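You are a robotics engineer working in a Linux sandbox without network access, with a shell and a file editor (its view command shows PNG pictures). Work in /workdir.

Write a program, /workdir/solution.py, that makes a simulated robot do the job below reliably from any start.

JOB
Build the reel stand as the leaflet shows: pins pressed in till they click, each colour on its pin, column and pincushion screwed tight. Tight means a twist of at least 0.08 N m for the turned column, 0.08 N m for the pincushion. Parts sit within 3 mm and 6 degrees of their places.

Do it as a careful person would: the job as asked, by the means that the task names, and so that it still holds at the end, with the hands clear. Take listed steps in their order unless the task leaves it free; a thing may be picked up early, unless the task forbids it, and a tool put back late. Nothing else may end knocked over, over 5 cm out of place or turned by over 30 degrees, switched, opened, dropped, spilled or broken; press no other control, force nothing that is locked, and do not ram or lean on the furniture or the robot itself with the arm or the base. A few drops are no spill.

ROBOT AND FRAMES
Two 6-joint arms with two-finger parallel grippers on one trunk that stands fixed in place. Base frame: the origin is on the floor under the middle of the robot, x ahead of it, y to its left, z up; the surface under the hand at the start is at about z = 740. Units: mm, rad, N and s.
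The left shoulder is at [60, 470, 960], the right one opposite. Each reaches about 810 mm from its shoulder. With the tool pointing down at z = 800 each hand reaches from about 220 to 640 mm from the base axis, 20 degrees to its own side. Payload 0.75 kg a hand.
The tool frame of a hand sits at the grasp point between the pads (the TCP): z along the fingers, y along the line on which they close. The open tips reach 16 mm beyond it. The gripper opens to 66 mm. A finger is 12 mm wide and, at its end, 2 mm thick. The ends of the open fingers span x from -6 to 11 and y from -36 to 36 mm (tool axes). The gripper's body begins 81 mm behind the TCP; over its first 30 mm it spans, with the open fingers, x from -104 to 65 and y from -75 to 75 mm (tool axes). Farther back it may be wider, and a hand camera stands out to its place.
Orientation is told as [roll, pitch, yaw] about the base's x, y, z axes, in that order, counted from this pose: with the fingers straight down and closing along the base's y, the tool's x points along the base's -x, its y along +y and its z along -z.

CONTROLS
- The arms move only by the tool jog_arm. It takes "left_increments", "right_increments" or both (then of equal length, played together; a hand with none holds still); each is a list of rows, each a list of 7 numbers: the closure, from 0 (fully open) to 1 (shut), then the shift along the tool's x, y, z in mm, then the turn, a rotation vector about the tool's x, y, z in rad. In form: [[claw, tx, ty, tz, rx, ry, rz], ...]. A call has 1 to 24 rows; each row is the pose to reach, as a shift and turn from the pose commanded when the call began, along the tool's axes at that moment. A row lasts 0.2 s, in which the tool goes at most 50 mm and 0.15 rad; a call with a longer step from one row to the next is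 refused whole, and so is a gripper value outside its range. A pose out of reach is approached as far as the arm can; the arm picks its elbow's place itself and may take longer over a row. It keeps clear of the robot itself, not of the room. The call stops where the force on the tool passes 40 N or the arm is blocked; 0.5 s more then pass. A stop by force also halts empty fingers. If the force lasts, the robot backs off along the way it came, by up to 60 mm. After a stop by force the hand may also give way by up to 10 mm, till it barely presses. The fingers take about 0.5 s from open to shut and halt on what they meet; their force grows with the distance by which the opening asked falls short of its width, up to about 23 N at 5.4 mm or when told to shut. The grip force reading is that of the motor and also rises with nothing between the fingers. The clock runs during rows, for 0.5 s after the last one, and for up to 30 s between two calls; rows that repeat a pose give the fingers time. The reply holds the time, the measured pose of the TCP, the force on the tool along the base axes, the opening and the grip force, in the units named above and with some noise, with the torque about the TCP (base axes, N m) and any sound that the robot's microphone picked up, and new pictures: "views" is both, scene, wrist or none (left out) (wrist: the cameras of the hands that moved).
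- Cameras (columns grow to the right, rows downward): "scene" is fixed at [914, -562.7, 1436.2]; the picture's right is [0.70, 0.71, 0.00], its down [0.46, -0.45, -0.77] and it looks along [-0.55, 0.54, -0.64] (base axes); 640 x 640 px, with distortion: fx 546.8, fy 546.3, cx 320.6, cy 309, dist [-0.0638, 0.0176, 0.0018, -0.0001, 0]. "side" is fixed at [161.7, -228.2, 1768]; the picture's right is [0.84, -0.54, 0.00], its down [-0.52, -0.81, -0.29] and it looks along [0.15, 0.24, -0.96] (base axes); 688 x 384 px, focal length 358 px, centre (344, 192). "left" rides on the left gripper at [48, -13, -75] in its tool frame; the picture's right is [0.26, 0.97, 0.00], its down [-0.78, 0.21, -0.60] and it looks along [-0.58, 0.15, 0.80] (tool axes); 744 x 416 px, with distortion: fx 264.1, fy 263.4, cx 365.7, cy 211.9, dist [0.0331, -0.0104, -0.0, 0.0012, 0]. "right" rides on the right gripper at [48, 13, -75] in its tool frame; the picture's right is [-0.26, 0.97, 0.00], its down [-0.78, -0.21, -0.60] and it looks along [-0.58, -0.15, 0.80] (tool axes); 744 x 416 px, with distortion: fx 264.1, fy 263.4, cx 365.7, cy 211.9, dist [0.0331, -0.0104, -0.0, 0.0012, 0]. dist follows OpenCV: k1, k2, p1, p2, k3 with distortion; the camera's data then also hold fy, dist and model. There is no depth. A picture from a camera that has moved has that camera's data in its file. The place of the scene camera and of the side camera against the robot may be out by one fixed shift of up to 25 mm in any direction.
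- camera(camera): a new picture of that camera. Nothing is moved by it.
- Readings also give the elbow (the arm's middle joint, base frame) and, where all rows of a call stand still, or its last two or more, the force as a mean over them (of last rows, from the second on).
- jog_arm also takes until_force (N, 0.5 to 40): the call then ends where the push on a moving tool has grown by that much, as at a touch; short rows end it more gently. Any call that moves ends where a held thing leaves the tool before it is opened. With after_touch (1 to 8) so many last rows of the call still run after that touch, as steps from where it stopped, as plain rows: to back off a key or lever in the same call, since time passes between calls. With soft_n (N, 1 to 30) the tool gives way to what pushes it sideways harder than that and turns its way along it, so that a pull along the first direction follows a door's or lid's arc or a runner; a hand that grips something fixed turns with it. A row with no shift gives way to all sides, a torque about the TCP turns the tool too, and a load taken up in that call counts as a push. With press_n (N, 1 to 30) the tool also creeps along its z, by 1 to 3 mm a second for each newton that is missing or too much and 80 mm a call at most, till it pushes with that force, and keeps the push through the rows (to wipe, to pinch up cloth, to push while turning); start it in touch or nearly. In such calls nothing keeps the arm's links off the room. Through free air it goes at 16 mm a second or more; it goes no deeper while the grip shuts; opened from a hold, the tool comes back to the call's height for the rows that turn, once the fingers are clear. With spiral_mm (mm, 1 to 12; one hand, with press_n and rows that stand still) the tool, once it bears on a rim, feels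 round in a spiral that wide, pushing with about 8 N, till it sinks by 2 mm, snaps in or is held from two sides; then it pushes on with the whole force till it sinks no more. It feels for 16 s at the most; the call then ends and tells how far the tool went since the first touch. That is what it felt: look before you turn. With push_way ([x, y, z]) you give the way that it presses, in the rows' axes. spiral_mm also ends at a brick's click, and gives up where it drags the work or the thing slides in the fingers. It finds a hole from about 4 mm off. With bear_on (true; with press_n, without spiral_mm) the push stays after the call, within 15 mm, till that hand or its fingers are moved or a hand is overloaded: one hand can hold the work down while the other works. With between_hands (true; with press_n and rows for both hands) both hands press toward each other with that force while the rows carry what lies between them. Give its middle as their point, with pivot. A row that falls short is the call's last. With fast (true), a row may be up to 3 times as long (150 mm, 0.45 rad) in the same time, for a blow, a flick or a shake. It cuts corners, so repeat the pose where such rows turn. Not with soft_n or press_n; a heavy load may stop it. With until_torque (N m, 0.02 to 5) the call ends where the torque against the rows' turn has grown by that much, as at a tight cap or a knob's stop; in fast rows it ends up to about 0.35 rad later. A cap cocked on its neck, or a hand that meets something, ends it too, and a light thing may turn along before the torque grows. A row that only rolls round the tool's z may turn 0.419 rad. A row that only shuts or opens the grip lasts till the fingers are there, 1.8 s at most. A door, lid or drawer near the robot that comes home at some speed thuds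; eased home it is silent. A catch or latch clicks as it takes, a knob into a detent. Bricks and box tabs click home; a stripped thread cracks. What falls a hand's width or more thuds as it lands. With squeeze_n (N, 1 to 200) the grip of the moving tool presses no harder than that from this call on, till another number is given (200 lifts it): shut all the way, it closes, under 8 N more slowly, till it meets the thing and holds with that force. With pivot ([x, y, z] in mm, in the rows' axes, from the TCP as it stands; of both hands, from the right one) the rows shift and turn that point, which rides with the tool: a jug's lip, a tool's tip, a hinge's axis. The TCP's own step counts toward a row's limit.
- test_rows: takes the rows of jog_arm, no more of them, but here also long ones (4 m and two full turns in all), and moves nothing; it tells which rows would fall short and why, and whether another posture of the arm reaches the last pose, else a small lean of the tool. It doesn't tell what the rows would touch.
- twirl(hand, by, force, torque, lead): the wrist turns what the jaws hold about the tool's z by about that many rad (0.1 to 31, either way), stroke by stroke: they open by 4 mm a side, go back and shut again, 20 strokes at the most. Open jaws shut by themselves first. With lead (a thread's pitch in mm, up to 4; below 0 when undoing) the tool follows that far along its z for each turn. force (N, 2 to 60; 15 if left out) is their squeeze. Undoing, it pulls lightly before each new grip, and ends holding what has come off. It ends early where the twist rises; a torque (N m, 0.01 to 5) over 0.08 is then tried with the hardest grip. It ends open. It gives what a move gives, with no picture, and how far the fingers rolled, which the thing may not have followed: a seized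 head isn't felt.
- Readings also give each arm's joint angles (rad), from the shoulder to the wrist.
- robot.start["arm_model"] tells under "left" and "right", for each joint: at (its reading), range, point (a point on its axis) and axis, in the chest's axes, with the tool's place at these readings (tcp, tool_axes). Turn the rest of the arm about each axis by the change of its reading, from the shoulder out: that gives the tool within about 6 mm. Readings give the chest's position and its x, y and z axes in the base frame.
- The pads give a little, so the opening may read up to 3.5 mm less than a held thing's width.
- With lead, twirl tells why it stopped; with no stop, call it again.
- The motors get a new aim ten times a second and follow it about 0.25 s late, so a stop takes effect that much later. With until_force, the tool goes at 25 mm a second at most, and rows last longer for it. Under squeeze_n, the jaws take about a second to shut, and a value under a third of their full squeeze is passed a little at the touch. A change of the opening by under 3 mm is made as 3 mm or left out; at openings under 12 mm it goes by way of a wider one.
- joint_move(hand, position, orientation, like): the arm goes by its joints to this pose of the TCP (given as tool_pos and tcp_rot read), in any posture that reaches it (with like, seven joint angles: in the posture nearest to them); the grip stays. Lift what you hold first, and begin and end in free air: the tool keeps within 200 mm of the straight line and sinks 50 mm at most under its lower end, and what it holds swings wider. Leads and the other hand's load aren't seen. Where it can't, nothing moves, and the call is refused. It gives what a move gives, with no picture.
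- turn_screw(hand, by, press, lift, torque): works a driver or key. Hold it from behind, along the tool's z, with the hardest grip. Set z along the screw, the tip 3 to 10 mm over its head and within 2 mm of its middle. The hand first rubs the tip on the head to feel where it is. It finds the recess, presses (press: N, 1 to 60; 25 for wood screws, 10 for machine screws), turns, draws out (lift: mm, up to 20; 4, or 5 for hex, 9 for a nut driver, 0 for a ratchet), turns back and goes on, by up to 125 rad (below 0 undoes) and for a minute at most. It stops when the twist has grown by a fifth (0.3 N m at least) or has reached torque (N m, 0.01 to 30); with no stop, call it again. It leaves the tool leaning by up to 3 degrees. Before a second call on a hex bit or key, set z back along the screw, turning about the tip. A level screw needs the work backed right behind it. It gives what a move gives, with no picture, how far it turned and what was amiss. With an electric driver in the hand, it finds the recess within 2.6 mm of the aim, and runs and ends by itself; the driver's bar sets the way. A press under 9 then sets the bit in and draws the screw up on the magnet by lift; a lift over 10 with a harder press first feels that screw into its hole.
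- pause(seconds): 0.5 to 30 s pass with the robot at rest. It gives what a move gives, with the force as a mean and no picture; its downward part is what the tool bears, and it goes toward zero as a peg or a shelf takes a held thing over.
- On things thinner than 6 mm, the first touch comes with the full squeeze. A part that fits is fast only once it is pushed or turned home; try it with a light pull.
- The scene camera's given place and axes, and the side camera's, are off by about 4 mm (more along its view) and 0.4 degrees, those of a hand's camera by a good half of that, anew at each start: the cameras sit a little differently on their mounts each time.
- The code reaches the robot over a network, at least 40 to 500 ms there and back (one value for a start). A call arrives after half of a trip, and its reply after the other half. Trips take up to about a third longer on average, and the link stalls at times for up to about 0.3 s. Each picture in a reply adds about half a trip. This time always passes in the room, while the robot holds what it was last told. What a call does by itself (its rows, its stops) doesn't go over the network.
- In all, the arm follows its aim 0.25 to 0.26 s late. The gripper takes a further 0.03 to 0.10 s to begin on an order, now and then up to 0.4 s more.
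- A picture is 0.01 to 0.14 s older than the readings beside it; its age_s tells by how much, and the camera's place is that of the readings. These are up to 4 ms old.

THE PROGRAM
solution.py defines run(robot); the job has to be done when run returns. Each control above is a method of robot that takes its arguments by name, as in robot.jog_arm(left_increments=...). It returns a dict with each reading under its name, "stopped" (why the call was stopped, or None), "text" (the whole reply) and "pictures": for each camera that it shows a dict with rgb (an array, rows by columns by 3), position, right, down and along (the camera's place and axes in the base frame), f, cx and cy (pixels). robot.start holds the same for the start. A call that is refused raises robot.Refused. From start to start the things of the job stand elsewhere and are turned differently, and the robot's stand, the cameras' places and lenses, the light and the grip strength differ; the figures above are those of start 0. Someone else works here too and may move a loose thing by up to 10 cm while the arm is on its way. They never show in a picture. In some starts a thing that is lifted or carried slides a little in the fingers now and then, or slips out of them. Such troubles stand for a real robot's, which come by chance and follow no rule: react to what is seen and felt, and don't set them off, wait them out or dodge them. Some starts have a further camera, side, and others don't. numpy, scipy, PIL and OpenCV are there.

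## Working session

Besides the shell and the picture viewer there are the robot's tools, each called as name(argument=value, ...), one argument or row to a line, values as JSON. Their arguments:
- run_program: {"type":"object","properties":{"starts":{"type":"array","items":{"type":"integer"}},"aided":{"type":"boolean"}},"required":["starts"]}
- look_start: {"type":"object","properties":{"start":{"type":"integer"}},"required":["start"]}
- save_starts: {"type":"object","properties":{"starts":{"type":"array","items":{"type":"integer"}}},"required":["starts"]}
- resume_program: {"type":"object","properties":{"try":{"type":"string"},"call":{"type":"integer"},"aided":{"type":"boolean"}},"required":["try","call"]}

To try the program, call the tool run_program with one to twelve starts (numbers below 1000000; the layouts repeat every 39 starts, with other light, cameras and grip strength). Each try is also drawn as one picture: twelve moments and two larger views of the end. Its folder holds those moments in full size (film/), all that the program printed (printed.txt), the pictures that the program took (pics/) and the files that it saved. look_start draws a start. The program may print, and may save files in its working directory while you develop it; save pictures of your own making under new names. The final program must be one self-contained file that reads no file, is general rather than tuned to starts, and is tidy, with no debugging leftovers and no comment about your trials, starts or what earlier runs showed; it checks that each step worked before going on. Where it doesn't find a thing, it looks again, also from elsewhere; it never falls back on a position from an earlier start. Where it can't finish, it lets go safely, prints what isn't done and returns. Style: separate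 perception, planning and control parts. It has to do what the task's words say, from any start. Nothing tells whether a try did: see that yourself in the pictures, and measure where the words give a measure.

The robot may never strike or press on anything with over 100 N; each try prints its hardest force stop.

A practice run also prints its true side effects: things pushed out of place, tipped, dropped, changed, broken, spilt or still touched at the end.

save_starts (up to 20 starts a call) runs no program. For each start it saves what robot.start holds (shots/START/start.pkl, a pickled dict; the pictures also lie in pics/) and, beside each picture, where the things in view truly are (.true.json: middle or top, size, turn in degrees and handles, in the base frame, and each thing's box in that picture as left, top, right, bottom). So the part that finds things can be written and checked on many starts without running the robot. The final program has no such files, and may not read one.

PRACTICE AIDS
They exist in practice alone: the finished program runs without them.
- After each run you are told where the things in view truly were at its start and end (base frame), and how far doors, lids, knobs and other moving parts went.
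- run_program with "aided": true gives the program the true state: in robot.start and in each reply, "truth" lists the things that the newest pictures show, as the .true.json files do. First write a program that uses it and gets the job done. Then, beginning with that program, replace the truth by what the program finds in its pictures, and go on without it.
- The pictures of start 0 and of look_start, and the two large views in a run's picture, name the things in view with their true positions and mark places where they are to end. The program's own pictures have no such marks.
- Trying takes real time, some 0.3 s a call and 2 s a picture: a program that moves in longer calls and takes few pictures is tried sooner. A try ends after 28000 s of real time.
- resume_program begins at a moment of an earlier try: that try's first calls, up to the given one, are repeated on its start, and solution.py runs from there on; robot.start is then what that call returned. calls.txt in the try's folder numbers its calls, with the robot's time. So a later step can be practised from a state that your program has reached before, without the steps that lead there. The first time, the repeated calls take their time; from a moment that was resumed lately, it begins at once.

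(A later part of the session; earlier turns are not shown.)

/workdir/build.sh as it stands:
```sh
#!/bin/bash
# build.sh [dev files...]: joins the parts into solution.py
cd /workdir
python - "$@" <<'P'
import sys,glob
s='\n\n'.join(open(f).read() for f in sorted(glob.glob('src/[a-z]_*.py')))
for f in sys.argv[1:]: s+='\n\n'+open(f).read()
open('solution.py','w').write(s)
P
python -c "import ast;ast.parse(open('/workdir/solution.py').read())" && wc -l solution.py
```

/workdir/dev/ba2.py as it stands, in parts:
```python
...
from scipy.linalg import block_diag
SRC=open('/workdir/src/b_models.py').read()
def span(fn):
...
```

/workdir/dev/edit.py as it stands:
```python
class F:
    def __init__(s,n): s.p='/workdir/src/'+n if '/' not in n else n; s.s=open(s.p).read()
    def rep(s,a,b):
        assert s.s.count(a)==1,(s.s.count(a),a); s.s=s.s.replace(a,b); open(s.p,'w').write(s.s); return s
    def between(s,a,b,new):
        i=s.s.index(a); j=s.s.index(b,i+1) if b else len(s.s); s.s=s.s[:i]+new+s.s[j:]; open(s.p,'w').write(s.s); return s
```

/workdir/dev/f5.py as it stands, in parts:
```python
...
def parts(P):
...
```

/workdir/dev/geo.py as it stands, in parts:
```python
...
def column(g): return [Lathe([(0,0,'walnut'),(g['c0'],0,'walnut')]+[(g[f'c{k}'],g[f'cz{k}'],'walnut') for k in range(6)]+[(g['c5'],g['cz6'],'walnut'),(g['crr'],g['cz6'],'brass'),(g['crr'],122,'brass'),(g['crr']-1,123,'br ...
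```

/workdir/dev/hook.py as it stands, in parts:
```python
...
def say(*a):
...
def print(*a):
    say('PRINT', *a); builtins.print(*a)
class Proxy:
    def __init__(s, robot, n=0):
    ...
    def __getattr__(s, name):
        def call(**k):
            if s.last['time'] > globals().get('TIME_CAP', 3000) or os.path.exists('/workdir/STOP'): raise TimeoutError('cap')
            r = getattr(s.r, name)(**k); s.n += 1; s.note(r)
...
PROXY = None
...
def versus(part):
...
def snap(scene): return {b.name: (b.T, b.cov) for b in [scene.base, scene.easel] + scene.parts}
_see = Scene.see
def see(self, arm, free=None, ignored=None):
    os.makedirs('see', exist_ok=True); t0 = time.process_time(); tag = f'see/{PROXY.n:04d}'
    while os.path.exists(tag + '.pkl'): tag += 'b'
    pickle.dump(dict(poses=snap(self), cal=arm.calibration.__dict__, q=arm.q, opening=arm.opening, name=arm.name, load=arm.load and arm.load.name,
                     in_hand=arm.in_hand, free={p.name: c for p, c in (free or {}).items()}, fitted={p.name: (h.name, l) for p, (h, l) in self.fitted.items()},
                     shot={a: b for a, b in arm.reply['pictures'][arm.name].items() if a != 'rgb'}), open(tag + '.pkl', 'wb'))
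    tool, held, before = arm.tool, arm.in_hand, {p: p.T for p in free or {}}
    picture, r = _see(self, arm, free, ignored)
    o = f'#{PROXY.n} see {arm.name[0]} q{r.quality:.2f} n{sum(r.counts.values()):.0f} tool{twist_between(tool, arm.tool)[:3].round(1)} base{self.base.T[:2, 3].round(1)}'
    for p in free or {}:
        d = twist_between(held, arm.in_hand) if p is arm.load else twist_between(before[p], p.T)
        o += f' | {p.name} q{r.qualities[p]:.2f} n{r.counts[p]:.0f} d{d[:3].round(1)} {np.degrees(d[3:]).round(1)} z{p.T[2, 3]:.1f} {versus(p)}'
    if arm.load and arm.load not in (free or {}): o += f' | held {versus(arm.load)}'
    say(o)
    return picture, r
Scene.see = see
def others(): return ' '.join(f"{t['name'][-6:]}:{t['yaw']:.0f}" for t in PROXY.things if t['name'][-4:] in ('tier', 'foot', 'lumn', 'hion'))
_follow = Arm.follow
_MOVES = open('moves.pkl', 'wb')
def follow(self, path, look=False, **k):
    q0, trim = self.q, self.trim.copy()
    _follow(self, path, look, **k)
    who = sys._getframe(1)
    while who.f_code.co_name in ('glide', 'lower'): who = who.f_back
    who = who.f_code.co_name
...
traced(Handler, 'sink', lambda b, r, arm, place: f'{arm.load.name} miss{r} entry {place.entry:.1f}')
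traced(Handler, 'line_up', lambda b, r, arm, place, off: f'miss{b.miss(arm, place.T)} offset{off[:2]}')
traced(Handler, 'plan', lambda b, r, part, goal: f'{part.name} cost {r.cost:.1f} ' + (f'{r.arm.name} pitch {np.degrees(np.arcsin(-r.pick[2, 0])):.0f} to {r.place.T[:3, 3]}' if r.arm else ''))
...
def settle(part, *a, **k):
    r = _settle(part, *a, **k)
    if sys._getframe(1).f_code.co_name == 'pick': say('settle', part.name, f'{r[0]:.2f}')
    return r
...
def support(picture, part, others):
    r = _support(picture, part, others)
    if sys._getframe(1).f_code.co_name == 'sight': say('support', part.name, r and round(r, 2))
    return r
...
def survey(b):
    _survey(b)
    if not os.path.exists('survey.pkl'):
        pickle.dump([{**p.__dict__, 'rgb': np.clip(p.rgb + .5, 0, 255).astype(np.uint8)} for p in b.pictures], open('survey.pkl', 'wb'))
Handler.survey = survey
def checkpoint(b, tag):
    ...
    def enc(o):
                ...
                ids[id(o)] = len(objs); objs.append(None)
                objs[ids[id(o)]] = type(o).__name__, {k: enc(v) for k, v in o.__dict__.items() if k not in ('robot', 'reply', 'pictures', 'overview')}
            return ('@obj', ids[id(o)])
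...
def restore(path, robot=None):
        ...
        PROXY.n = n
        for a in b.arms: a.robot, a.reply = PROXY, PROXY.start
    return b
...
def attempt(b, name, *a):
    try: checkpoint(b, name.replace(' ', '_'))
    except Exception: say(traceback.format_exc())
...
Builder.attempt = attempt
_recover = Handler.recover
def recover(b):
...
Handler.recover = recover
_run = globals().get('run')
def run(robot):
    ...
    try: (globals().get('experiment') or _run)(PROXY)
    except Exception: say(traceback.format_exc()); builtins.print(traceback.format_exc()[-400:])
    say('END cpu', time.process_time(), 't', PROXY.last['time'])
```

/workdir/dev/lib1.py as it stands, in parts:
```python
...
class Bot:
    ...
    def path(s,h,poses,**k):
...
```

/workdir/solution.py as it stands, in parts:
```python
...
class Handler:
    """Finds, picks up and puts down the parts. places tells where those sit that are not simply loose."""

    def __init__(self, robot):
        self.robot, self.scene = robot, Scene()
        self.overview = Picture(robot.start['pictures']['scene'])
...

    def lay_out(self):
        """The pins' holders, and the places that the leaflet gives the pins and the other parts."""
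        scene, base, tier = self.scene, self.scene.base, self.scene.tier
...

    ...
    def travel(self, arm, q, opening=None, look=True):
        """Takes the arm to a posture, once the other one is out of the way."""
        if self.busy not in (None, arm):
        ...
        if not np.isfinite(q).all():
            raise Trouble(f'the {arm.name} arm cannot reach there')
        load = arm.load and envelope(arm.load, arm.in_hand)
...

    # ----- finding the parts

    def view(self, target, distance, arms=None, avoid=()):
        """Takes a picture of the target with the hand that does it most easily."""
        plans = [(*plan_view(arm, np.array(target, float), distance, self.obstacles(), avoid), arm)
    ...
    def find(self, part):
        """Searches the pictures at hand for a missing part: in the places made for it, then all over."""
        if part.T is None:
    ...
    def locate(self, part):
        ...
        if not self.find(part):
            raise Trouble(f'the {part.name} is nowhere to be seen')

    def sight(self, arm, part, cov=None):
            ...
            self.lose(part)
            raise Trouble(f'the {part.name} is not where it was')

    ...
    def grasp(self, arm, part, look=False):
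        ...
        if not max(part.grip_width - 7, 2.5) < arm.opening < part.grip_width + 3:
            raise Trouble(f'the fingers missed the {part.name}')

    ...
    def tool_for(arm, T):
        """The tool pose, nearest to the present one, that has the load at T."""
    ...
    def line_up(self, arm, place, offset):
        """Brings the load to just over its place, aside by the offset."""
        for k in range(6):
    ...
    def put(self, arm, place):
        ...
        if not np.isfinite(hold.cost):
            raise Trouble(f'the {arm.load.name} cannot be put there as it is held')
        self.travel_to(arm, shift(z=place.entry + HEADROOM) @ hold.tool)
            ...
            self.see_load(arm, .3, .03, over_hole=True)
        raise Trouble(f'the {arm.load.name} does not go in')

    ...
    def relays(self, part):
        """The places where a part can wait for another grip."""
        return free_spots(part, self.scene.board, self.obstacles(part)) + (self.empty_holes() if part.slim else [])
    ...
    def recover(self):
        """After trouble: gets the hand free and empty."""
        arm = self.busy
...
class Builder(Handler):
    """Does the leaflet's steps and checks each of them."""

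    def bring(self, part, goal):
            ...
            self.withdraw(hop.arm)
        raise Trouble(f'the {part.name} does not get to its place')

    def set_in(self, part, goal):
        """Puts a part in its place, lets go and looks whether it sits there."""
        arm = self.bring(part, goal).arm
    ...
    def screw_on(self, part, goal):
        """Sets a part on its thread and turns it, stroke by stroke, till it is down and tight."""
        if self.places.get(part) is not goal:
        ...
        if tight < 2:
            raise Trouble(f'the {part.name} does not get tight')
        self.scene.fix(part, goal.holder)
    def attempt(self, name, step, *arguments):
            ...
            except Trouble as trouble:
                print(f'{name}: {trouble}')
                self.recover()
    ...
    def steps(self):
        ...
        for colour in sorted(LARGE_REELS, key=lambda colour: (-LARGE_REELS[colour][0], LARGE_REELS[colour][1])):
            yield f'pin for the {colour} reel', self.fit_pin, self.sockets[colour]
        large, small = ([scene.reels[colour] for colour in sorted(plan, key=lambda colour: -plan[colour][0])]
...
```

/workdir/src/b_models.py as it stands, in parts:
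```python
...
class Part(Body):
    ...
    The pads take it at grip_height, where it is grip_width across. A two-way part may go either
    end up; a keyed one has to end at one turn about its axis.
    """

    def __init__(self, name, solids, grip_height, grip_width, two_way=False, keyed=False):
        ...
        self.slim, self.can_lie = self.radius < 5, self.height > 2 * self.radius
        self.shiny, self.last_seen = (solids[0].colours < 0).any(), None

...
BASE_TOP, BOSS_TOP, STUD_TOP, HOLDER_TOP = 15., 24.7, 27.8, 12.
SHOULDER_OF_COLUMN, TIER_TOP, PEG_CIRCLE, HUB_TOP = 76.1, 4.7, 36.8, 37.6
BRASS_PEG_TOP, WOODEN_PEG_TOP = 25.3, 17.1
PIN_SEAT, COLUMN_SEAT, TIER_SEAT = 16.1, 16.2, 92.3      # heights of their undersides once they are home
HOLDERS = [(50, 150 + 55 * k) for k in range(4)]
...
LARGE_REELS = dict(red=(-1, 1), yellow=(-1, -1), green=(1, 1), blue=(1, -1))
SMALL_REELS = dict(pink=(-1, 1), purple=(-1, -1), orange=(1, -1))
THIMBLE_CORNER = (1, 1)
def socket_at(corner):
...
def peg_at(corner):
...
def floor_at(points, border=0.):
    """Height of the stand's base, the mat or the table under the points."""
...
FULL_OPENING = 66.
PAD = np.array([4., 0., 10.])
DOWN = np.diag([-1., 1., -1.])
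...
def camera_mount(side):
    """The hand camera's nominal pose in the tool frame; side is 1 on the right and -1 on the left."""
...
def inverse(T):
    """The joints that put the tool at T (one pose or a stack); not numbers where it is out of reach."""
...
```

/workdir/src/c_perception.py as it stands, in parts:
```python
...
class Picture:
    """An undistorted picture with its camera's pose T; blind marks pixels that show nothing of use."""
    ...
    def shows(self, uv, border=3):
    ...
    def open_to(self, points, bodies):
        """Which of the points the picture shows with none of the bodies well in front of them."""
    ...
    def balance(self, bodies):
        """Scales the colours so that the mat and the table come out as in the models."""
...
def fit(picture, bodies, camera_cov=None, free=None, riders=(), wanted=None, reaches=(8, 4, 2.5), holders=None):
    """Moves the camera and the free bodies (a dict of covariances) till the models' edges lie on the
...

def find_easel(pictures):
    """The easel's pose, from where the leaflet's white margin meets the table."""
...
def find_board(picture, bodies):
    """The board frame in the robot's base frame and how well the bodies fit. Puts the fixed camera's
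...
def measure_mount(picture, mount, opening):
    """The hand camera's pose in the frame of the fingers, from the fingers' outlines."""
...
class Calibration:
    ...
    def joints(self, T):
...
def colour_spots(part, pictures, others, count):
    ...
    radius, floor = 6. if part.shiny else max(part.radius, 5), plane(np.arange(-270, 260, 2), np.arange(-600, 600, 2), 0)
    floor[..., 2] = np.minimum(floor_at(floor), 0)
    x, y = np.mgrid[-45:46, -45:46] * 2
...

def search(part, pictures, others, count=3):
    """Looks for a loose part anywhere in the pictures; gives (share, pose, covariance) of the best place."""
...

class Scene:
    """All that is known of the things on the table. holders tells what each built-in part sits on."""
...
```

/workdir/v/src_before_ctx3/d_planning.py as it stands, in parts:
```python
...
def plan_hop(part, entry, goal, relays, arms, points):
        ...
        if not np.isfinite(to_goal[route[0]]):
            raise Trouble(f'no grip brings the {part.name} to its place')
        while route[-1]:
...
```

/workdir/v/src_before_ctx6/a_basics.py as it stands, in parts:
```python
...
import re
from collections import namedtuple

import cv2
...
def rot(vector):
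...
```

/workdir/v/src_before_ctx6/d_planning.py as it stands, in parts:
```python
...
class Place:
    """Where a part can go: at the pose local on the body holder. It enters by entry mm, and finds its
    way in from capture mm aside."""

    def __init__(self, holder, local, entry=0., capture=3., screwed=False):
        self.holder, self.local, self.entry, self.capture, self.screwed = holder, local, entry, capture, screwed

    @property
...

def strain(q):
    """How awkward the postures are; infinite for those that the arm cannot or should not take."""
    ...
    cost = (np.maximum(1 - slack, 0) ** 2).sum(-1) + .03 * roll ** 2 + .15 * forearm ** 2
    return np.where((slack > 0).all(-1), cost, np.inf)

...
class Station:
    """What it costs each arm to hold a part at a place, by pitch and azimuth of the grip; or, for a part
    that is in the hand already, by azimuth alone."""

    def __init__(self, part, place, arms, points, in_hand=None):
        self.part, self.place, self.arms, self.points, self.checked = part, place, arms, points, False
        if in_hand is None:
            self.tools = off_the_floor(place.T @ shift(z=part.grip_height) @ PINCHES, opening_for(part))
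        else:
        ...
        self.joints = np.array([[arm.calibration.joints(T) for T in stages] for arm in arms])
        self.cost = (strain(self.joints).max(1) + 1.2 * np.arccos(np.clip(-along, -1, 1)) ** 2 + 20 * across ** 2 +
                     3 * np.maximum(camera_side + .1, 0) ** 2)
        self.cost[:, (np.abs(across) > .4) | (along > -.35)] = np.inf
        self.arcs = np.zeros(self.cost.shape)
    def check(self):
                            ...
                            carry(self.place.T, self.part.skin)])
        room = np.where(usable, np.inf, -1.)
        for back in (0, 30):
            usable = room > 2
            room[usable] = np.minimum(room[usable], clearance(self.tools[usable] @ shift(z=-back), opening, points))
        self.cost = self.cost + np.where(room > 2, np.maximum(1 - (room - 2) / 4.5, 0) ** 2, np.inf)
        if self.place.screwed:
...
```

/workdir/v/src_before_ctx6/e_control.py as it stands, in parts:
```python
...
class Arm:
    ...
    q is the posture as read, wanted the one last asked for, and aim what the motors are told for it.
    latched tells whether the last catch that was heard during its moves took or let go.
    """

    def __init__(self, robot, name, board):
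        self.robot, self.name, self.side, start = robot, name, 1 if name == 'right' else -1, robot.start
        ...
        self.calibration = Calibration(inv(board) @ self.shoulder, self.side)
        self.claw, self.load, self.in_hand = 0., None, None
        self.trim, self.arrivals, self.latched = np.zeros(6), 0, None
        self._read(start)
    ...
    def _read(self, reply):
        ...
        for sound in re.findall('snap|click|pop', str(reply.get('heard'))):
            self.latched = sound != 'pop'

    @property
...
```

```bash
cd /workdir && cp -r src v/src_before_ctx7 && cat > /tmp/ed1.py <<'E'
exec(open('/workdir/dev/edit.py').read())
F('a_basics.py').rep("from collections import namedtuple\n","from collections import Counter, namedtuple\nfrom functools import partial\n")
F('b_models.py').rep("""    end up; a keyed one has to end at one turn about its axis.
""","""    end up; a keyed one has to end at one turn about its axis. While it is missing, hint is the pose
    at which it was last seen or suspected.
""").rep("self.shiny, self.last_seen = ","self.shiny, self.hint = ")
p=F('c_perception.py')
p.rep("floor[..., 2] = np.minimum(floor_at(floor), 0)","floor[..., 2] = floor_at(floor)")
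p.between("def search(part, pictures","class Scene:",'''def clearest(pictures, part, spot, others):
    """The picture that shows a part at this spot best, and up to two more that show it well."""
    around = spot + np.array([(a, b, c) for a in (-1, 1) for b in (-1, 1) for c in (0, 1)]) * part.radius
    clarity = {p: p.open_to(around, others).mean() ** 3 * p.f / norm(spot - p.eye) for p in pictures}
    ranked = sorted(pictures, key=clarity.get, reverse=True)
    return ranked[:1] + [picture for picture in ranked[1:3] if clarity[picture] > .3]


def search(part, pictures, others, count=3):
    """Looks for a loose part anywhere in the pictures; gives the share and the pose at the best place."""
    best = (0., None)
    for score, spot in colour_spots(part, pictures, others, count):
        picture, *witnesses = clearest(pictures, part, spot, others)
        share, part.T, _ = settle(part, picture, others, spot, witnesses)
        if part.T is not None:
            share = (share + agreement(part, pictures, others) + 2 * score) / 4
            best = max(best, (share, part.T), key=lambda result: result[0])
        if best[0] > .36:
            break
    return best


def refit(picture, bodies, part, guesses, margin):
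    """Moves the part to the best of the guesses, given as (pose, covariance), if that fits the picture's
    edges better than its present pose by the margin; tells whether it did."""
    def trial(T, cov, reaches):
        part.T = T
        result = fit(picture, bodies, free={part: cov}, wanted=[part], reaches=reaches)
        return result.qualities[part], result.counts[part], part.T

    start = part.T
    quality, count, _ = trial(start, spread((.1, .1, .3), .003), (2.5,))
    trials = [trial(T, cov, (4, 2.5)) for T, cov in guesses]
    best, T = max(((q * min(1, n / (.6 * count + 1)), T) for q, n, T in trials), key=lambda result: result[0])
    part.T = T if best > quality + margin else start
    return best > quality + margin


def track_load(picture, bodies, load, swayed):
    """Moves a held part to where the picture shows it, if that is clearly elsewhere: it may have slid
    down in the fingers or, once it has touched something, swayed between the pads."""
    pad, across = carry(picture.fingers.T, PAD), picture.fingers.T[:3, 1]
    down = unit(across * across[2] - UP)
    axes = np.c_[np.cross(across, down), across, down]

    def guess(slide, angle, sway):
        T = shift(*pad + slide * down) @ pose(rot(across * angle)) @ shift(*-pad) @ load.T
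        return T, spread((.1, .1, 1.5), (.003, sway, .003), axes, pad - T[:3, 3])

    guesses = [guess(slide, 0, .003) for slide in np.arange(-3, load.height - load.grip_height + 12, 3)]
    if swayed:
        guesses += [guess(slide, angle, .04) for slide in (-3, 0) for angle in np.linspace(-.24, .24, 7)]
    refit(picture, bodies + [picture.fingers], load, guesses, .18 if swayed else .12)


def is_perched(picture, bodies, part, entry):
    """Whether a part that should be on its seat is clearly higher up; if so, it is moved there."""
    guesses = [(shift(z=height) @ part.T, spread((.7, .7, 1.2), (.08, .08, .01), pivot=UP * part.height / 2))
               for height in np.arange(6, entry + 3, 3)]
    return refit(picture, bodies, part, guesses, .2)


''')
d=F('d_planning.py')
d.rep('''    way in from capture mm aside."""

    def __init__(self, holder, local, entry=0., capture=3., screwed=False):
        self.holder, self.local, self.entry, self.capture, self.screwed = holder, local, entry, capture, screwed
''','''    way in from capture mm aside. There it may be screwed, or slide down to its seat by itself."""

    def __init__(self, holder, local, entry=0., capture=3., screwed=False, slides=False, name=None):
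        self.holder, self.local, self.entry, self.capture = holder, local, entry, capture
        self.screwed, self.slides, self.name = screwed, slides, name
''')
d.rep("def strain(q):","def strain(q, leeway=0.):").rep("np.where((slack > 0).all(-1), cost, np.inf)","np.where((slack > -leeway).all(-1), cost, np.inf)")
d.rep('''    that is in the hand already, by azimuth alone."""''','''    that is in the hand already, by azimuth alone and with some leeway."""''')
d.rep('''        if in_hand is None:
            self.tools = off''','''        self.leeway = 0. if in_hand is None else .3
        if in_hand is None:
            self.tools = off''')
d.rep('''        self.cost = (strain(self.joints).max(1) + 1.2 * np.arccos(np.clip(-along, -1, 1)) ** 2 + 20 * across ** 2 +
                     3 * np.maximum(camera_side + .1, 0) ** 2)
        self.cost[:, (np.abs(across) > .4) | (along > -.35)] = np.inf''','''        self.cost = (strain(self.joints, self.leeway).max(1) + 1.2 * np.arccos(np.clip(-along, -1, 1)) ** 2 +
                     20 * across ** 2 + 3 * np.maximum(camera_side + .1, 0) ** 2)
        self.cost[:, np.maximum(np.abs(across) - .4, along + .35) > self.leeway / 2] = np.inf''')
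d.rep('''        room = np.where(usable, np.inf, -1.)
        for back in (0, 30):
            usable = room > 2
''','''        room, least = np.where(usable, np.inf, -1.), 2 - 5 * self.leeway
        for back in (0, 30):
            usable = room > least
''').rep("np.where(room > 2, np.maximum(1 - (room - 2)","np.where(room > least, np.maximum(1 - (room - 2)")
c=F('e_control.py')
c.rep("    latched tells whether the last catch that was heard during its moves took or let go.\n","    The listener is told of each catch that is heard, and where the pads then are.\n")
c.rep("def __init__(self, robot, name, board):","def __init__(self, robot, name, board, listener):")
c.rep("self.trim, self.arrivals, self.latched = np.zeros(6), 0, None","self.trim, self.arrivals, self.listener = np.zeros(6), 0, listener")
c.rep("            self.latched = sound != 'pop'\n","            self.listener(sound, carry(self.tool, PAD))\n")
E
python /tmp/ed1.py
cat > src/f_job.py <<'E'
# ====================================================================================== THE JOB

THREAD_PITCH, THREAD_LENGTH = 1., 4.
TRIES_AT_A_HOLE, TRIES_AT_A_STEP = 8, 8
TIGHT = .17                     # N m: the twist that is asked for, on top of the joints' own friction
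SCREW_GRIP = 700.               # N mm: squeeze times width, so that the pads slip before a thread strips
ANY_SQUEEZE = 200.


class Handler:
    """Finds, picks up and puts down the parts.

    places tells where those sit that are not simply loose, and done holds the names of the finished steps.
    """

    def __init__(self, robot):
        self.robot, self.scene = robot, Scene()
        self.places, self.brought, self.done = {}, set(), set()
        self.arms, self.busy, self.fixed_camera, self.pictures, self.eyes = [], None, None, [], []
        self.lay_out()

    def lay_out(self):
        """The pins' holders, and the places that the leaflet gives the pins and the other parts."""
        scene, base, tier = self.scene, self.scene.base, self.scene.tier
        self.holders = [Place(scene.board, shift(*at), HOLDER_TOP, 1.1) for at in HOLDERS]
        self.sockets = {colour: Place(base, shift(*socket_at(corner), PIN_SEAT), BOSS_TOP - PIN_SEAT, 1.,
                                      name=f'pin for the {colour} reel') for colour, corner in LARGE_REELS.items()}
        rod, pin_top = scene.column.height - SHOULDER_OF_COLUMN, PIN_SEAT + scene.pins[0].height
        self.goals = {
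            scene.column: Place(base, shift(z=COLUMN_SEAT), STUD_TOP - COLUMN_SEAT, 1.2, screwed=True),
            tier: Place(base, shift(z=TIER_SEAT), rod, 1.5),
            scene.thimble: Place(tier, shift(*peg_at(THIMBLE_CORNER), TIER_TOP + 1), WOODEN_PEG_TOP - TIER_TOP, 2.),
            scene.cushion: Place(base, shift(z=TIER_SEAT + HUB_TOP), rod - HUB_TOP, 1.5, screwed=True)}
        for colour, corner in LARGE_REELS.items():
            seat = shift(*socket_at(corner), BOSS_TOP)
            self.goals[scene.reels[colour]] = Place(base, seat, pin_top - BOSS_TOP, 2., slides=True)
        for colour, corner in SMALL_REELS.items():
            seat = shift(*peg_at(corner), TIER_TOP)
            self.goals[scene.reels[colour]] = Place(tier, seat, BRASS_PEG_TOP - TIER_TOP, 2., slides=True)

    # ----- keeping track

    def empty_holes(self):
        return [place for place in [*self.holders, *self.sockets.values()] if place not in self.places.values()]

    def note_in(self, part, place):
        self.places[part] = place
        if place.holder is not self.scene.board:
            self.scene.holders[part] = place.holder

    def note_out(self, part):
        self.scene.holders.pop(part, None)
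        self.done.discard(part.name)
        if part in self.places:
            self.done.discard(self.places.pop(part).name)

    def lose(self, part):
        part.hint, part.T = part.T, None
        self.note_out(part)

    def hear(self, sound, where):
        """A socket takes its pin with a snap and lets go of it with a pop."""
        socket = min(self.sockets.values(), key=lambda socket: norm(socket.T[:3, 3] - where))
        if sound == 'pop':
            self.done.discard(socket.name)
        else:
            self.done.add(socket.name)

    # ----- moving about

    def obstacles(self, *but):
        missing = [part for part in self.scene.parts if part.T is None and part.hint is not None]
        return np.vstack([surface(self.scene.known(*but))] + [carry(part.hint, part.skin) for part in missing])

    def travel(self, arm, q, opening=None, look=True):
        """Takes the arm to a posture, once the other one is out of the way."""
        if self.busy is not arm:
            self.park()
        self.busy = arm
        if not np.isfinite(q).all():
            raise Trouble(f'the {arm.name} arm cannot reach there')
        load = arm.load and envelope(arm.load, arm.in_hand)
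        corners = plan_path(arm, q, max(arm.opening, opening or 0), self.obstacles(arm.load), load)
        if opening is not None:
            arm.claw = 1 - opening / FULL_OPENING
        arm.travel(corners, look)

    def travel_to(self, arm, tool, opening=None):
        self.travel(arm, arm.calibration.joints(tool), opening)

    def park(self):
        if self.busy:
            self.travel(self.busy, self.busy.parked, look=False)
        self.busy = None

    # ----- finding the parts

    def overview(self):
        return Picture(self.robot.camera(camera='scene')['pictures']['scene'])

    def find_stand(self):
        """Finds the mat with the stand's base, measures the hand cameras' mounts and parks the arms."""
        picture = self.overview()
        board, quality = find_board(picture, self.scene.known())
        if quality < .25:
            raise Trouble('the mat is not to be made out')
        self.fixed_camera = picture.T
        self.arms = self.arms or [Arm(self.robot, name, board, self.hear) for name in ('left', 'right')]
        for arm in self.arms:
            picture = Picture(self.robot.start['pictures'][arm.name])
            arm.calibration.mount, _ = measure_mount(picture, arm.calibration.mount, arm.opening)
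            arm.set_posture(arm.parked)

    def view(self, target, distance, arms=None, avoid=()):
        """Takes a picture of the target with the hand that does it most easily."""
        plans = [(*plan_view(arm, np.array(target, float), distance, self.obstacles(), avoid), arm)
                 for arm in arms or self.arms]
        cost, q, arm = min(plans, key=lambda plan: plan[0] + .7 * (plan[2] is not self.busy))
        if np.isfinite(cost):
            self.travel(arm, q, FULL_OPENING)
            self.pictures.append(self.scene.see(arm)[0])

    def survey(self):
        """Looks all over the mat with the fixed camera and with both hands, from new places each time."""
        self.park()
        self.pictures = [self.overview()]
        self.pictures[0].T = self.fixed_camera
        self.pictures[0].balance(self.scene.known())
        for arm in self.arms:
            for x, y, distance in ((-40, 60, 290), (-130, 130, 250), (-130, 310, 250), (20, 260, 270)):
                self.view((x, -arm.side * y, 0), distance, [arm], self.eyes)
        self.eyes = [picture.eye for picture in self.pictures]

    def find(self, part):
        """Searches the pictures at hand for a missing part: in the places made for it, then all over."""
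        others, options = self.scene.known(part), []
        seats = self.empty_holes() if part.slim else [self.goals[part]] if part in self.brought else []
        for seat in seats:
            part.T = seat.T
            options.append((agreement(part, self.pictures, others), seat))
        share, seat = max(options, key=lambda option: option[0], default=(0, None))
        if share > .3:
            part.T = seat.T
            self.note_in(part, seat)
        else:
            share, T = search(part, self.pictures, others)
            part.T, part.hint = T if share > .29 else None, T if share > .12 else part.hint

    def look_round(self, part):
        """Looks for a missing part from several sides of where it is suspected."""
        spot, self.pictures = carry(part.hint, UP * part.height / 2) * (1, 1, .5), []
        for distance in (270, 220, 300):
            if part.T is None:
                self.view(spot, distance, avoid=[picture.eye for picture in self.pictures])
                if len(self.pictures) > 1:
                    self.find(part)

    def locate(self, part):
        """Makes sure that it is known where the part is."""
        if part.T is None and part.hint is not None:
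            self.look_round(part)
        if part.T is None:
            self.survey()
            self.find(part)
        if part.T is None:
            raise Trouble(f'the {part.name} is nowhere to be seen')

    def find_parts(self):
        """Finds the leaflet's easel and as many parts as can be seen; the others are looked for in their turn."""
        self.survey()
        self.scene.easel.T = find_easel(self.pictures)
        for part in self.scene.parts:
            if part.T is None:
                self.find(part)
        for part in self.scene.parts:
            if part.T is None and part.hint is not None:
                self.look_round(part)

    def sight(self, arm, part, cov=None):
        """Measures a part in the hand's newest picture, which it gives. The part is lost if it is not
        where it should be. A pin in a hole can only stand upright there."""
        if part.slim and part in self.places:
            picture, edges_agree = self.scene.see(arm)[0], False
            part.T = self.places[part].T
        else:
            picture, result = self.scene.see(arm, {part: part.cov + spread(.3, .005) if cov is None else cov})
            edges_agree = result.counts[part] < 8 or result.qualities[part] > .25
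        share = None if edges_agree else support(picture, part, self.scene.known(part))
        if share is not None and share < .2:
            self.lose(part)
            raise Trouble(f'the {part.name} is not where it was')
        return picture

    # ----- picking up

    def reach_for(self, part, hop):
        """Brings the hand up to the part and measures it; tells whether it lies as was planned for."""
        self.travel_to(hop.arm, hop.pick @ shift(z=-BACK_OFF), opening_for(part))
        if part in self.places:
            self.sight(hop.arm, part, spread(.3, (.02, .02, .01)))
            return True
        picture, others, expected = self.scene.see(hop.arm)[0], self.scene.known(part), part.T
        spot = part.middle * (1, 1, 0)
        witnesses = clearest(self.pictures, part, spot, others) if part.shiny else []
        share, part.T, cov = settle(part, picture, others, spot, witnesses)
        if share < .27:
            part.T = expected
            self.lose(part)
            raise Trouble(f'the {part.name} is not where it was')
        self.sight(hop.arm, part, cov)
        change = twist_between(hop.seen_at, nearest_equal(part, part.T, hop.seen_at))
        return norm(change[:3]) < 12 and norm(change[3:]) < .25

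    @staticmethod
    def close_in(arm, tool_for, measure, tolerance=(1.5, 1., 1.5)):
        """Brings the open fingers round a part. tool_for() gives the pose for that as now believed, and
        measure() takes in a new picture."""
        for _ in range(4):
            tool = tool_for()
            if (np.abs(carry(inv(arm.tool) @ tool, PAD) - PAD) < tolerance).all():
                break
            arm.approach(tool, -14 * tool[:3, 2], look=True)
            measure()

    @staticmethod
    def grips(arm, part):
        return max(part.grip_width - 7, 2.5) < arm.opening < part.grip_width + 3

    def measure_grip(self, arm, part, reference):
        """The pose in the hand of a part that the fingers have just centred between them."""
        if part.slim:
            self.scene.see(arm)
        held = inv(arm.tool) @ nearest_equal(part, part.T, reference)
        middle = carry(held, UP * part.grip_height) * (1, 0, 1)
        held = pose(aligned(held, unit(held[:3, 2] * (1, 0, 1)))[:3, :3], middle) @ shift(z=-part.grip_height)
        if part.slim:
            return held
        part.T, across = arm.tool @ held, unit(arm.tool[:3, 1] * (1, 1, 0))
        play = spread((.6, .4, .15), (.01, .008, .01), np.c_[np.cross(across, UP), across, UP])
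        return inv(self.scene.see(arm, {part: play})[0].fingers.T) @ part.T

    def pick(self, part, hop):
        arm, grip, place = hop.arm, inv(hop.seen_at) @ hop.pick, self.places.get(part)
        self.close_in(arm, lambda: off_the_floor(nearest_equal(part, part.T, hop.seen_at) @ grip, opening_for(part)),
                      partial(self.sight, arm, part))
        arm.hold(0., look=True, squeeze_n=ANY_SQUEEZE)
        if not self.grips(arm, part):
            self.lose(part)
            raise Trouble(f'the fingers missed the {part.name}')
        self.note_out(part)
        arm.in_hand = self.measure_grip(arm, part, hop.seen_at)
        arm.load, arm.wanted = part, arm.q
        arm.glide(shift(z=place.entry + 3 if place else 6) @ arm.tool, pace=4)
        arm.glide(shift(z=36) @ arm.wanted_tool, look=True)
        self.see_load(arm)

    # ----- putting down

    def see_load(self, arm, swayed=False):
        """Takes in the hand's newest picture, and how the load now sits in the fingers."""
        if not self.grips(arm, arm.load):
            raise Trouble(f'the {arm.load.name} slipped out')
        picture, _ = self.scene.see(arm)
        track_load(picture, self.scene.known(), arm.load, swayed)
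        arm.in_hand = inv(picture.fingers.T) @ arm.load.T

    @staticmethod
    def miss(arm, place):
        """How far the load's underside is from its seat."""
        return (arm.tool @ arm.in_hand)[:3, 3] - place.T[:3, 3]

    @staticmethod
    def tool_over(arm, place, offset):
        """The tool pose, nearest to the present one, that has the load at this offset from its entry."""
        T = shift(*offset + UP * place.entry) @ place.T
        return nearest_equal(arm.load, T, arm.tool @ arm.in_hand) @ inv(arm.in_hand)

    def plan_put(self, arm, place):
        return Station(arm.load, place, [arm], self.obstacles(arm.load), arm.in_hand).check().best()

    def line_up(self, arm, place, offset):
        """Brings the load to just over its place, aside by the offset."""
        for k in range(5):
            arm.approach(self.tool_over(arm, place, offset + 3 * UP), 13 * UP, look=k == 0)
            if k == 0:
                self.see_load(arm)
            if norm((self.miss(arm, place) - offset)[:2]) < .55 * place.capture ** .7 * max(1, k - 1):
                break

    def sink(self, arm, place):
        """Lowers the load till something bears it, or till it can slide down the rest of the way; gives
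        how far from its seat it then is."""
        while True:
            before = self.miss(arm, place)
            free_run = 4 < before[2] < place.entry - 4.5 and not place.screwed and arm.lag < 2
            borne = arm.lower(np.clip(before[2] - 2.5, 3, 9) if free_run else 3, expected=before[2] < 1.5)
            height = self.miss(arm, place)[2]
            if borne or height < (place.entry - 4 if place.slides else -8):
                return np.r_[before[:2], height]

    def put(self, arm, place):
        """Brings the load to its place and feels it into it; gives how it is then held."""
        hold, groping, drift = self.plan_put(arm, place), Groping(place.capture), np.zeros(3)
        if not np.isfinite(hold.cost):
            raise Trouble(f'the {arm.load.name} cannot be put there as it is held')
        self.travel_to(arm, shift(z=place.entry + HEADROOM) @ hold.tool)
        self.see_load(arm)
        if place is self.goals.get(arm.load):
            self.brought.add(arm.load)
        inside = place.entry - 2.5 if place.slides else THREAD_LENGTH + 3 if place.screwed else 4.5
        for _ in range(TRIES_AT_A_HOLE):
            offset = groping.next
            self.line_up(arm, place, offset - drift)
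            miss = self.sink(arm, place)
            if miss[2] < inside:
                return hold
            groping.failed_at(miss)
            drift = drift + .5 * np.clip(miss - offset, -2, 2) * (1, 1, 0)
            arm.glide(self.tool_over(arm, place, HEADROOM * UP), look=True, pace=6)
            self.see_load(arm, swayed=True)
        raise Trouble(f'the {arm.load.name} does not go in')

    def hand_over(self, arm, place):
        """Notes that the load now belongs to its place, whatever the fingers do."""
        part, arm.load = arm.load, None
        part.T = arm.tool @ arm.in_hand
        if place.entry:
            part.T = nearest_equal(part, place.T, part.T)
            self.note_in(part, place)

    @staticmethod
    def withdraw(arm, part):
        """Lets go of the part and backs away from it."""
        arm.relax(opening_for(part))
        arm.glide(arm.wanted_tool @ shift(z=-BACK_OFF), look=True)

    def relays(self, part):
        """The places where a part can wait for another grip."""
        return free_spots(part, self.scene.board, self.obstacles(part)) + (self.empty_holes() if part.slim else [])

    def plan(self, part, goal):
        start = self.places.get(part, Place(self.scene.board, part.T))
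        relays = [place for place in self.relays(part) if place is not goal]
        return plan_hop(part, start, goal, relays, self.arms, self.obstacles(part))

    def bring(self, part, goal):
        """Takes the part to the goal, by as many hops as it needs, and leaves the fingers shut on it."""
        for _ in range(7):
            hop = self.plan(part, goal)
            if not np.isfinite(hop.cost):
                self.lose(part)
                raise Trouble(f'no grip brings the {part.name} to its place')
            if self.reach_for(part, hop):
                self.pick(part, hop)
                hold = self.put(hop.arm, hop.place)
                self.hand_over(hop.arm, hop.place)
                if hop.place is goal:
                    return hold
                self.withdraw(hop.arm, part)
        raise Trouble(f'the {part.name} does not get to its place')

    def recover(self):
        """After trouble: gets the hand free and empty."""
        arm = self.busy
        part = arm.load
        if part and not self.grips(arm, part):
            part.T, arm.load = arm.tool @ arm.in_hand, None
            self.lose(part)
        if not arm.load:
            arm.relax(min(arm.opening + 2 * FINGER_GAP, FULL_OPENING) if arm.claw == 1 else None)
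            arm.retreat(-BACK_OFF * arm.tool[:3, 2])
            return
        arm.retreat(50 * UP)
        for place in sorted(self.relays(part), key=lambda place: norm(place.T[:3, 3] - arm.tool[:3, 3])):
            if np.isfinite(self.plan_put(arm, place).cost):
                self.put(arm, place)
                self.hand_over(arm, place)
                self.withdraw(arm, part)
                return
        self.set_down()

    def set_down(self):
        """The last resort: lowers the load where it is till something bears it, and lets go."""
        arm = self.busy
        while not arm.lower(6):
            pass
        part, arm.load = arm.load, None
        part.T = arm.tool @ arm.in_hand
        self.lose(part)
        self.withdraw(arm, part)


class Builder(Handler):
    """Does the leaflet's steps and checks each of them."""

    def set_in(self, part, goal):
        """Puts a part in its place, lets go and looks whether it sits there."""
        self.locate(part)
        if self.places.get(part) is goal:
            return
        arm = self.bring(part, goal).arm
        self.withdraw(arm, part)
        if part.keyed:
            part.T = best_turn(self.scene.see(arm)[0], part, self.scene.known(part))
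        if not part.slim and is_perched(self.scene.see(arm)[0], self.scene.known(), part, goal.entry):
            self.note_out(part)
            self.places[part] = Place(goal.holder, inv(goal.holder.T) @ part.T, goal.entry)
            raise Trouble(f'the {part.name} has not gone down')
        self.sight(arm, part, spread((.2, .2, .5), (.005, .005, .02)))

    def press_home(self, pin, socket, *under):
        """Presses the pin down with the shut fingertips till it clicks, past what is under its top."""
        hold = plan_press(carry(pin.T, UP * pin.height), self.arms, self.obstacles(pin, *under))
        arm = hold.arm

        def over(height):
            return pose(hold.tool[:3, :3], carry(pin.T, UP * pin.height) + UP * height) @ shift(*-FINGERTIPS)

        def gap():
            return (arm.tool - over(0))[:3, 3]

        measure = partial(self.scene.see, arm) if under else partial(self.sight, arm, pin)
        self.travel_to(arm, over(18), 0.)
        measure()
        for _ in range(4):
            arm.approach(over(3), 13 * UP)
            if norm(gap()[:2]) < 1:
                break
        while not arm.lower(3, expected=gap()[2] < 1.5) and gap()[2] > -5:
            pass
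        arm.wanted = arm.q
        for force in range(10, 39, 4):
            if socket.name in self.done or gap()[2] < -5:
                break
            arm.push(-UP * force)
        bore_it = gap()[2] > -5
        arm.push(np.zeros(3))
        arm.glide(over(25), look=True)
        measure()
        if socket.name not in self.done and not (under and bore_it):
            raise Trouble('the pin did not click')

    def fit_pin(self, colour):
        """Sets a pin in the socket for this colour and presses it home, also anew under its reel."""
        socket, reel = self.sockets[colour], self.scene.reels[colour]
        for pin in self.scene.pins:
            self.locate(pin)
        if socket in self.empty_holes():
            spare = [pin for pin in self.scene.pins if self.places.get(pin) not in self.sockets.values()]
            self.set_in(min(spare, key=lambda pin: self.plan(pin, socket).cost), socket)
        if socket.name not in self.done:
            pin = next(pin for pin, place in self.places.items() if place is socket)
            self.press_home(pin, socket, *[reel] * (reel in self.places))

    @staticmethod
    def stroke(arm, axis, arc):
        """Turns what the fingers hold clockwise, by arc or till it resists; gives how far that was."""
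        start, arm.wanted, pieces = arm.tool, arm.q, int(arc / .8) + 1
        for piece in range(pieces):
            angles = (piece + eased(9)) * arc / pieces
            arm.follow(arm.around(axis, start, -angles, -1 - THREAD_PITCH * angles / (2 * np.pi)))
            if arm.twist > TIGHT:
                break
        return angles[-1]

    def take_hold(self, part, screwed=False):
        """Brings a hand up to a part on the stand's axis, to turn it there; gives the hold and the grip."""
        now = Place(self.scene.base, inv(self.scene.base.T) @ part.T, screwed=screwed)
        hold = Station(part, now, self.arms, self.obstacles(part)).check().best()
        if not np.isfinite(hold.cost):
            raise Trouble(f'no hand can turn the {part.name}')
        self.travel_to(hold.arm, hold.tool @ shift(z=-BACK_OFF), opening_for(part))
        return hold, inv(now.T) @ hold.tool

    def grip_to_turn(self, arm, part, tool_for, measure):
        self.close_in(arm, tool_for, measure, (2.5, 2, 3))
        arm.hold(0., squeeze_n=SCREW_GRIP / part.grip_width)
        if not self.grips(arm, part):
            raise Trouble(f'the fingers missed the {part.name}')

    def screw_on(self, part, goal):
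        """Sets a part on its thread and turns it, stroke by stroke, till it is down and tight."""
        self.locate(part)
        if self.places.get(part) is not goal:
            hold = self.bring(part, goal)
            self.stroke(hold.arm, goal.T[:3, 3], hold.arc)
            part.T = shift(z=THREAD_LENGTH - THREAD_PITCH / 2) @ goal.T
            self.withdraw(hold.arm, part)
        (_, arm, _, arc), grip = self.take_hold(part, screwed=True)

        def measure(play=.4):
            self.sight(arm, part, spread((.1, .1, play), .002))
            part.T = shift(z=np.clip((part.T - goal.T)[2, 3], 0, THREAD_LENGTH + 1)) @ goal.T

        measure(1.)
        turned = tight = 0
        while tight < 2 and turned < 2 * np.pi * (THREAD_LENGTH + 1.5) / THREAD_PITCH:
            self.grip_to_turn(arm, part, lambda: part.T @ grip, measure)
            angle = self.stroke(arm, goal.T[:3, 3], arc)
            turned, resists = turned + angle, arm.twist > TIGHT
            part.T = shift(z=-THREAD_PITCH * angle / (2 * np.pi) * (not resists)) @ part.T
            arm.relax(opening_for(part))
            angles = angle * (eased(int(angle / .11) + 4) - 1)
            arm.follow(arm.around(goal.T[:3, 3], part.T @ grip, angles, 0 * angles), look=True)
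            measure()
            tight = tight + 1 if resists and (part.T - goal.T)[2, 3] < 2 else 0
        self.withdraw(arm, part)
        if tight < 2:
            raise Trouble(f'the {part.name} does not get tight')

    def square_tier(self):
        """Turns the tier on the column till its pegs stand as the leaflet shows."""
        scene, tier = self.scene, self.scene.tier
        for tolerance in np.radians((2, 2, 2.5, 2.5, 3, 3, 4)):
            if abs(scene.tier_turn) < tolerance:
                return
            (_, arm, _, _), grip = self.take_hold(tier)
            scene.see(arm)
            self.grip_to_turn(arm, tier, lambda: tier.T @ grip, partial(scene.see, arm))
            start, arm.wanted, angles = arm.tool, arm.q, eased(7) * np.clip(-scene.tier_turn, -.5, .5)
            arm.follow(arm.around(tier.T[:3, 3], start, angles, 0 * angles))
            scene.turn_tier(scene.tier_turn + twist_between(start, arm.tool)[5])
            self.withdraw(arm, tier)
            scene.see(arm)
        raise Trouble('the upper tier does not stay at its turn')

    def inspect(self, parts):
        """Looks at the stand from several sides, to see that these parts still sit in their places."""
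        self.pictures = []
        for _ in range(3):
            self.view(np.mean([part.middle for part in parts], axis=0), 240,
                      avoid=[picture.eye for picture in self.pictures])
        for part in parts:
            shares = [support(picture, part, self.scene.known(part)) for picture in self.pictures]
            if max((share for share in shares if share is not None), default=1) < .15:
                self.lose(part)
                raise Trouble(f'the {part.name} has left its place')

    def steps(self):
        """What there is to do, by name and in the leaflet's order; of like steps, the farthest come first."""
        scene = self.scene
        large, small = (sorted(plan, key=lambda colour: (-plan[colour][0], plan[colour][1]))
                        for plan in (LARGE_REELS, SMALL_REELS))
        lower, upper = [scene.reels[colour] for colour in large], [scene.reels[c] for c in small] + [scene.thimble]

        def fitting(*parts):
            return {part.name: partial(self.screw_on if self.goals[part].screwed else self.set_in, part, self.goals[part])
                    for part in parts}

        return {'finding the stand': self.find_stand, 'finding the parts': self.find_parts,
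                **{self.sockets[colour].name: partial(self.fit_pin, colour) for colour in large},
                **fitting(scene.column, *lower), 'check of the large reels': partial(self.inspect, lower),
                **fitting(scene.tier), 'turn of the bare tier': self.square_tier,
                **fitting(*upper), 'turn of the loaded tier': self.square_tier,
                **fitting(scene.cushion), 'check of the whole': partial(self.inspect, lower + upper)}

    def undone(self):
        return [name for name in self.steps() if name not in self.done]

    def attempt(self, name, step, troubled):
        """Does a step, after trouble with the hand freed first; tells whether it worked."""
        try:
            if troubled and self.busy:
                self.recover()
            step()
        except (Trouble, ValueError) as trouble:
            print(f'{name}: {trouble}')
            return False
        self.done.add(name)
        return True

    def build(self):
        """Always takes the first step that is not done, till none is left or one keeps failing. Then
        takes the hands away."""
        tries, worked = Counter(), True
        while self.undone() and tries[self.undone()[0]] < TRIES_AT_A_STEP:
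            name = self.undone()[0]
            tries[name] += 1
            worked = self.attempt(name, self.steps()[name], not worked)
        for _ in range(3):
            worked = self.attempt('taking the hands away', self.park, not worked)
            if worked:
                return
        if self.busy.load:
            self.attempt('letting go', self.set_down, False)


def run(robot):
    builder = Builder(robot)
    builder.build()
    print('Not done: ' + ', '.join(builder.undone()) if builder.undone() else 'The reel stand is built.')
E
python - <<'E'
exec(open('/workdir/dev/edit.py').read())
F('e_control.py').rep("""        self.claw, self.load, self.in_hand = 0., None, None
""","""        self.parked = inverse(pose(DOWN, (260, 40 * self.side, 40)))
        self.claw, self.load, self.in_hand = 0., None, None
""")
E
cat > dev/fb.py <<'E'
exec(open('/workdir/dev/common.py').read())
qs=[]
for s in range(0,39,2):
    st=pickle.load(open(f'/workdir/shots/{s}/start.pkl','rb')); sc=Scene()
    T,q=find_board(Picture(st['pictures']['scene']),sc.known())
    m=[measure_mount(Picture(st['pictures'][h]),camera_mount(1 if h=='right' else -1),66.)[1] for h in ('left','right')]
    qs.append((q,*m))
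print(np.round(np.array(qs).T*100))
E
python dev/fb.py
```

```text
[[91. 90. 74. 89. 88. 86. 88. 94. 91. 87. 90. 88. 87. 91. 73. 91. 48. 81. 91. 90.]
 [91. 83. 91. 87. 88. 90. 76. 86. 83. 88. 91. 88. 83. 87. 89. 80. 81. 79. 89. 88.]
 [83. 88. 94. 84. 64. 87. 83. 72. 79. 80. 91. 84. 73. 88. 75. 87. 77. 75. 72. 78.]]
```

```bash
cd /workdir && python - <<'E'
exec(open('/workdir/dev/edit.py').read())
j=F('f_job.py')
j.between("""        if part.keyed:
            part.T = best_turn(self.scene.see""","""            self.note_out(part)
            self.places[part] = Place(goal.holder""","""        picture, _ = self.scene.see(arm)
        if part.keyed:
            part.T = best_turn(picture, part, self.scene.known(part))
        if not part.slim and is_perched(picture, self.scene.known(), part, goal.entry):
""")
j.between("""            part.T = shift(z=THREAD_LENGTH - THREAD_PITCH / 2) @ goal.T
""","""        measure(1.)
""","""            part.T = shift(z=THREAD_LENGTH) @ goal.T
            self.withdraw(hold.arm, part)

        def note_height(change=0.):
            part.T = shift(z=np.clip((part.T - goal.T)[2, 3] + change, 0, THREAD_LENGTH + 1)) @ goal.T

        def measure(play=.4):
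            self.sight(arm, part, spread((.1, .1, play), .002))
            note_height()

        note_height()
        (_, arm, _, arc), grip = self.take_hold(part, screwed=True)
""")
j.rep("            part.T = shift(z=-THREAD_PITCH * angle / (2 * np.pi) * (not resists)) @ part.T\n","            note_height(0 if resists else -THREAD_PITCH * angle / (2 * np.pi))\n")
j.between('''        """Turns the tier on the column till''',"            (_, arm, _, _), grip",'''        """Turns the tier on the column till its pegs stand as the leaflet shows; the more tries that
        takes, the more of the allowed error is put up with."""
        scene, tier = self.scene, self.scene.tier
        for _ in range(4):
            if abs(scene.tier_turn) < self.tier_tolerance:
                return
            self.tier_tolerance = min(self.tier_tolerance + .006, .08)
''')
j.rep('''    """Does the leaflet's steps and checks each of them."""
''','''    """Does the leaflet's steps and checks each of them."""
    tier_tolerance = .03
''')
h=F('/workdir/dev/hook.py')
h.between("_see = Scene.see","def others():",'''_see = Scene.see
def see(self, arm, free=None):
    os.makedirs('see', exist_ok=True); t0 = time.process_time(); tag = f'see/{PROXY.n:04d}'
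    while os.path.exists(tag + '.pkl'): tag += 'b'
    pickle.dump(dict(poses=snap(self), cal=arm.calibration.__dict__, q=arm.q, opening=arm.opening, name=arm.name, load=arm.load and arm.load.name, claw=arm.claw,
                     in_hand=arm.in_hand, free={p.name: c for p, c in (free or {}).items()}, fitted={p.name: h.name for p, h in self.holders.items()},
                     shot={a: b for a, b in arm.reply['pictures'][arm.name].items() if a != 'rgb'}), open(tag + '.pkl', 'wb'))
    tool, before = arm.tool, {p: p.T for p in free or {}}
    picture, r = _see(self, arm, free)
    o = f'#{PROXY.n} see {arm.name[0]} q{r.quality:.2f} n{sum(r.counts.values()):.0f} tool{twist_between(tool, arm.tool)[:3].round(1)} base{self.base.T[:2, 3].round(1)}'
    for p in free or {}:
        d = twist_between(before[p], p.T)
        o += f' | {p.name} q{r.qualities[p]:.2f} n{r.counts[p]:.0f} d{d[:3].round(1)} {np.degrees(d[3:]).round(1)} z{p.T[2, 3]:.1f} {versus(p)}'
    if arm.load: o += f' | held {versus(arm.load)}'
    if self.tier in self.holders: o += f' | tier{np.degrees(self.tier_turn):.1f} {versus(self.tier)[-7:]}'
    say(o)
    return picture, r
Scene.see = see
_refit = refit
def refit(picture, bodies, part, guesses, margin):
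    before = part.T; r = _refit(picture, bodies, part, guesses, margin)
    if r:
        d = twist_between(before, part.T); say(f'REFIT {sys._getframe(1).f_code.co_name} {part.name} d{d[:3].round(1)} {np.degrees(d[3:]).round(1)} {versus(part)}')
    return r
''')
h.rep("b.miss(arm, place.T)","b.miss(arm, place)")
h.rep("f_code.co_name == 'pick': say('settle', part.name, f'{r[0]:.2f}')","f_code.co_name == 'reach_for': say('settle', part.name, f'{r[0]:.2f}')")
h.rep("f_code.co_name == 'sight': say('support'","f_code.co_name in ('sight', '<listcomp>', 'inspect'): say('support'")
h.rep("('robot', 'reply', 'pictures', 'overview')","('robot', 'reply', 'pictures', 'listener')")
h.rep("for a in b.arms: a.robot, a.reply = PROXY, PROXY.start","for a in b.arms: a.robot, a.reply, a.listener = PROXY, PROXY.start, b.hear")
h.rep("checkpoint(b, name.replace(' ', '_'))","checkpoint(b, f'{PROXY.n:04d}')")
h.rep("raise TimeoutError('cap')","raise KeyboardInterrupt('cap')")
h.rep("    except Exception: say(traceback.format_exc()); builtins","    except (Exception, KeyboardInterrupt): say(traceback.format_exc()); builtins")
h.between("_recover = Handler.recover","_run = globals","")
h.rep("    say('PRINT', *a); builtins.print(*a)","    say('PRINT', *a); builtins.print(*a)\n    if sys.exc_info()[0]: say(traceback.format_exc())")
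h.rep("    if not os.path.exists('survey.pkl'):","    if not os.path.exists('survey.pkl'):")
h.rep("{**p.__dict__, 'rgb': np.clip(p.rgb + .5, 0, 255).astype(np.uint8)}","{**p.__dict__, 'smooth': None, 'fingers': None, 'rgb': np.clip(p.rgb + .5, 0, 255).astype(np.uint8)}")
E
grep -n "smooth" dev/sv.py; echo "TIME_CAP = 2300" > dev/x6.py; ./build.sh dev/hook.py dev/x6.py; python -m pyflakes solution.py 2>/dev/null | head; df -h /workdir | tail -1; du -sh runs; free -m
```

```text
6:        p=Picture.__new__(Picture); p.__dict__.update(d); p.rgb=p.rgb.astype(np.float32); p.smooth=p.blurred(.7); out.append(p)
2365 solution.py
/dev/vda        252G  4.2G   78G   6% /
1.9G	runs
               total        used        free      shared  buff/cache   available
Mem:            3984         371        3477          13         366        3612
Swap:              0           0           0
```

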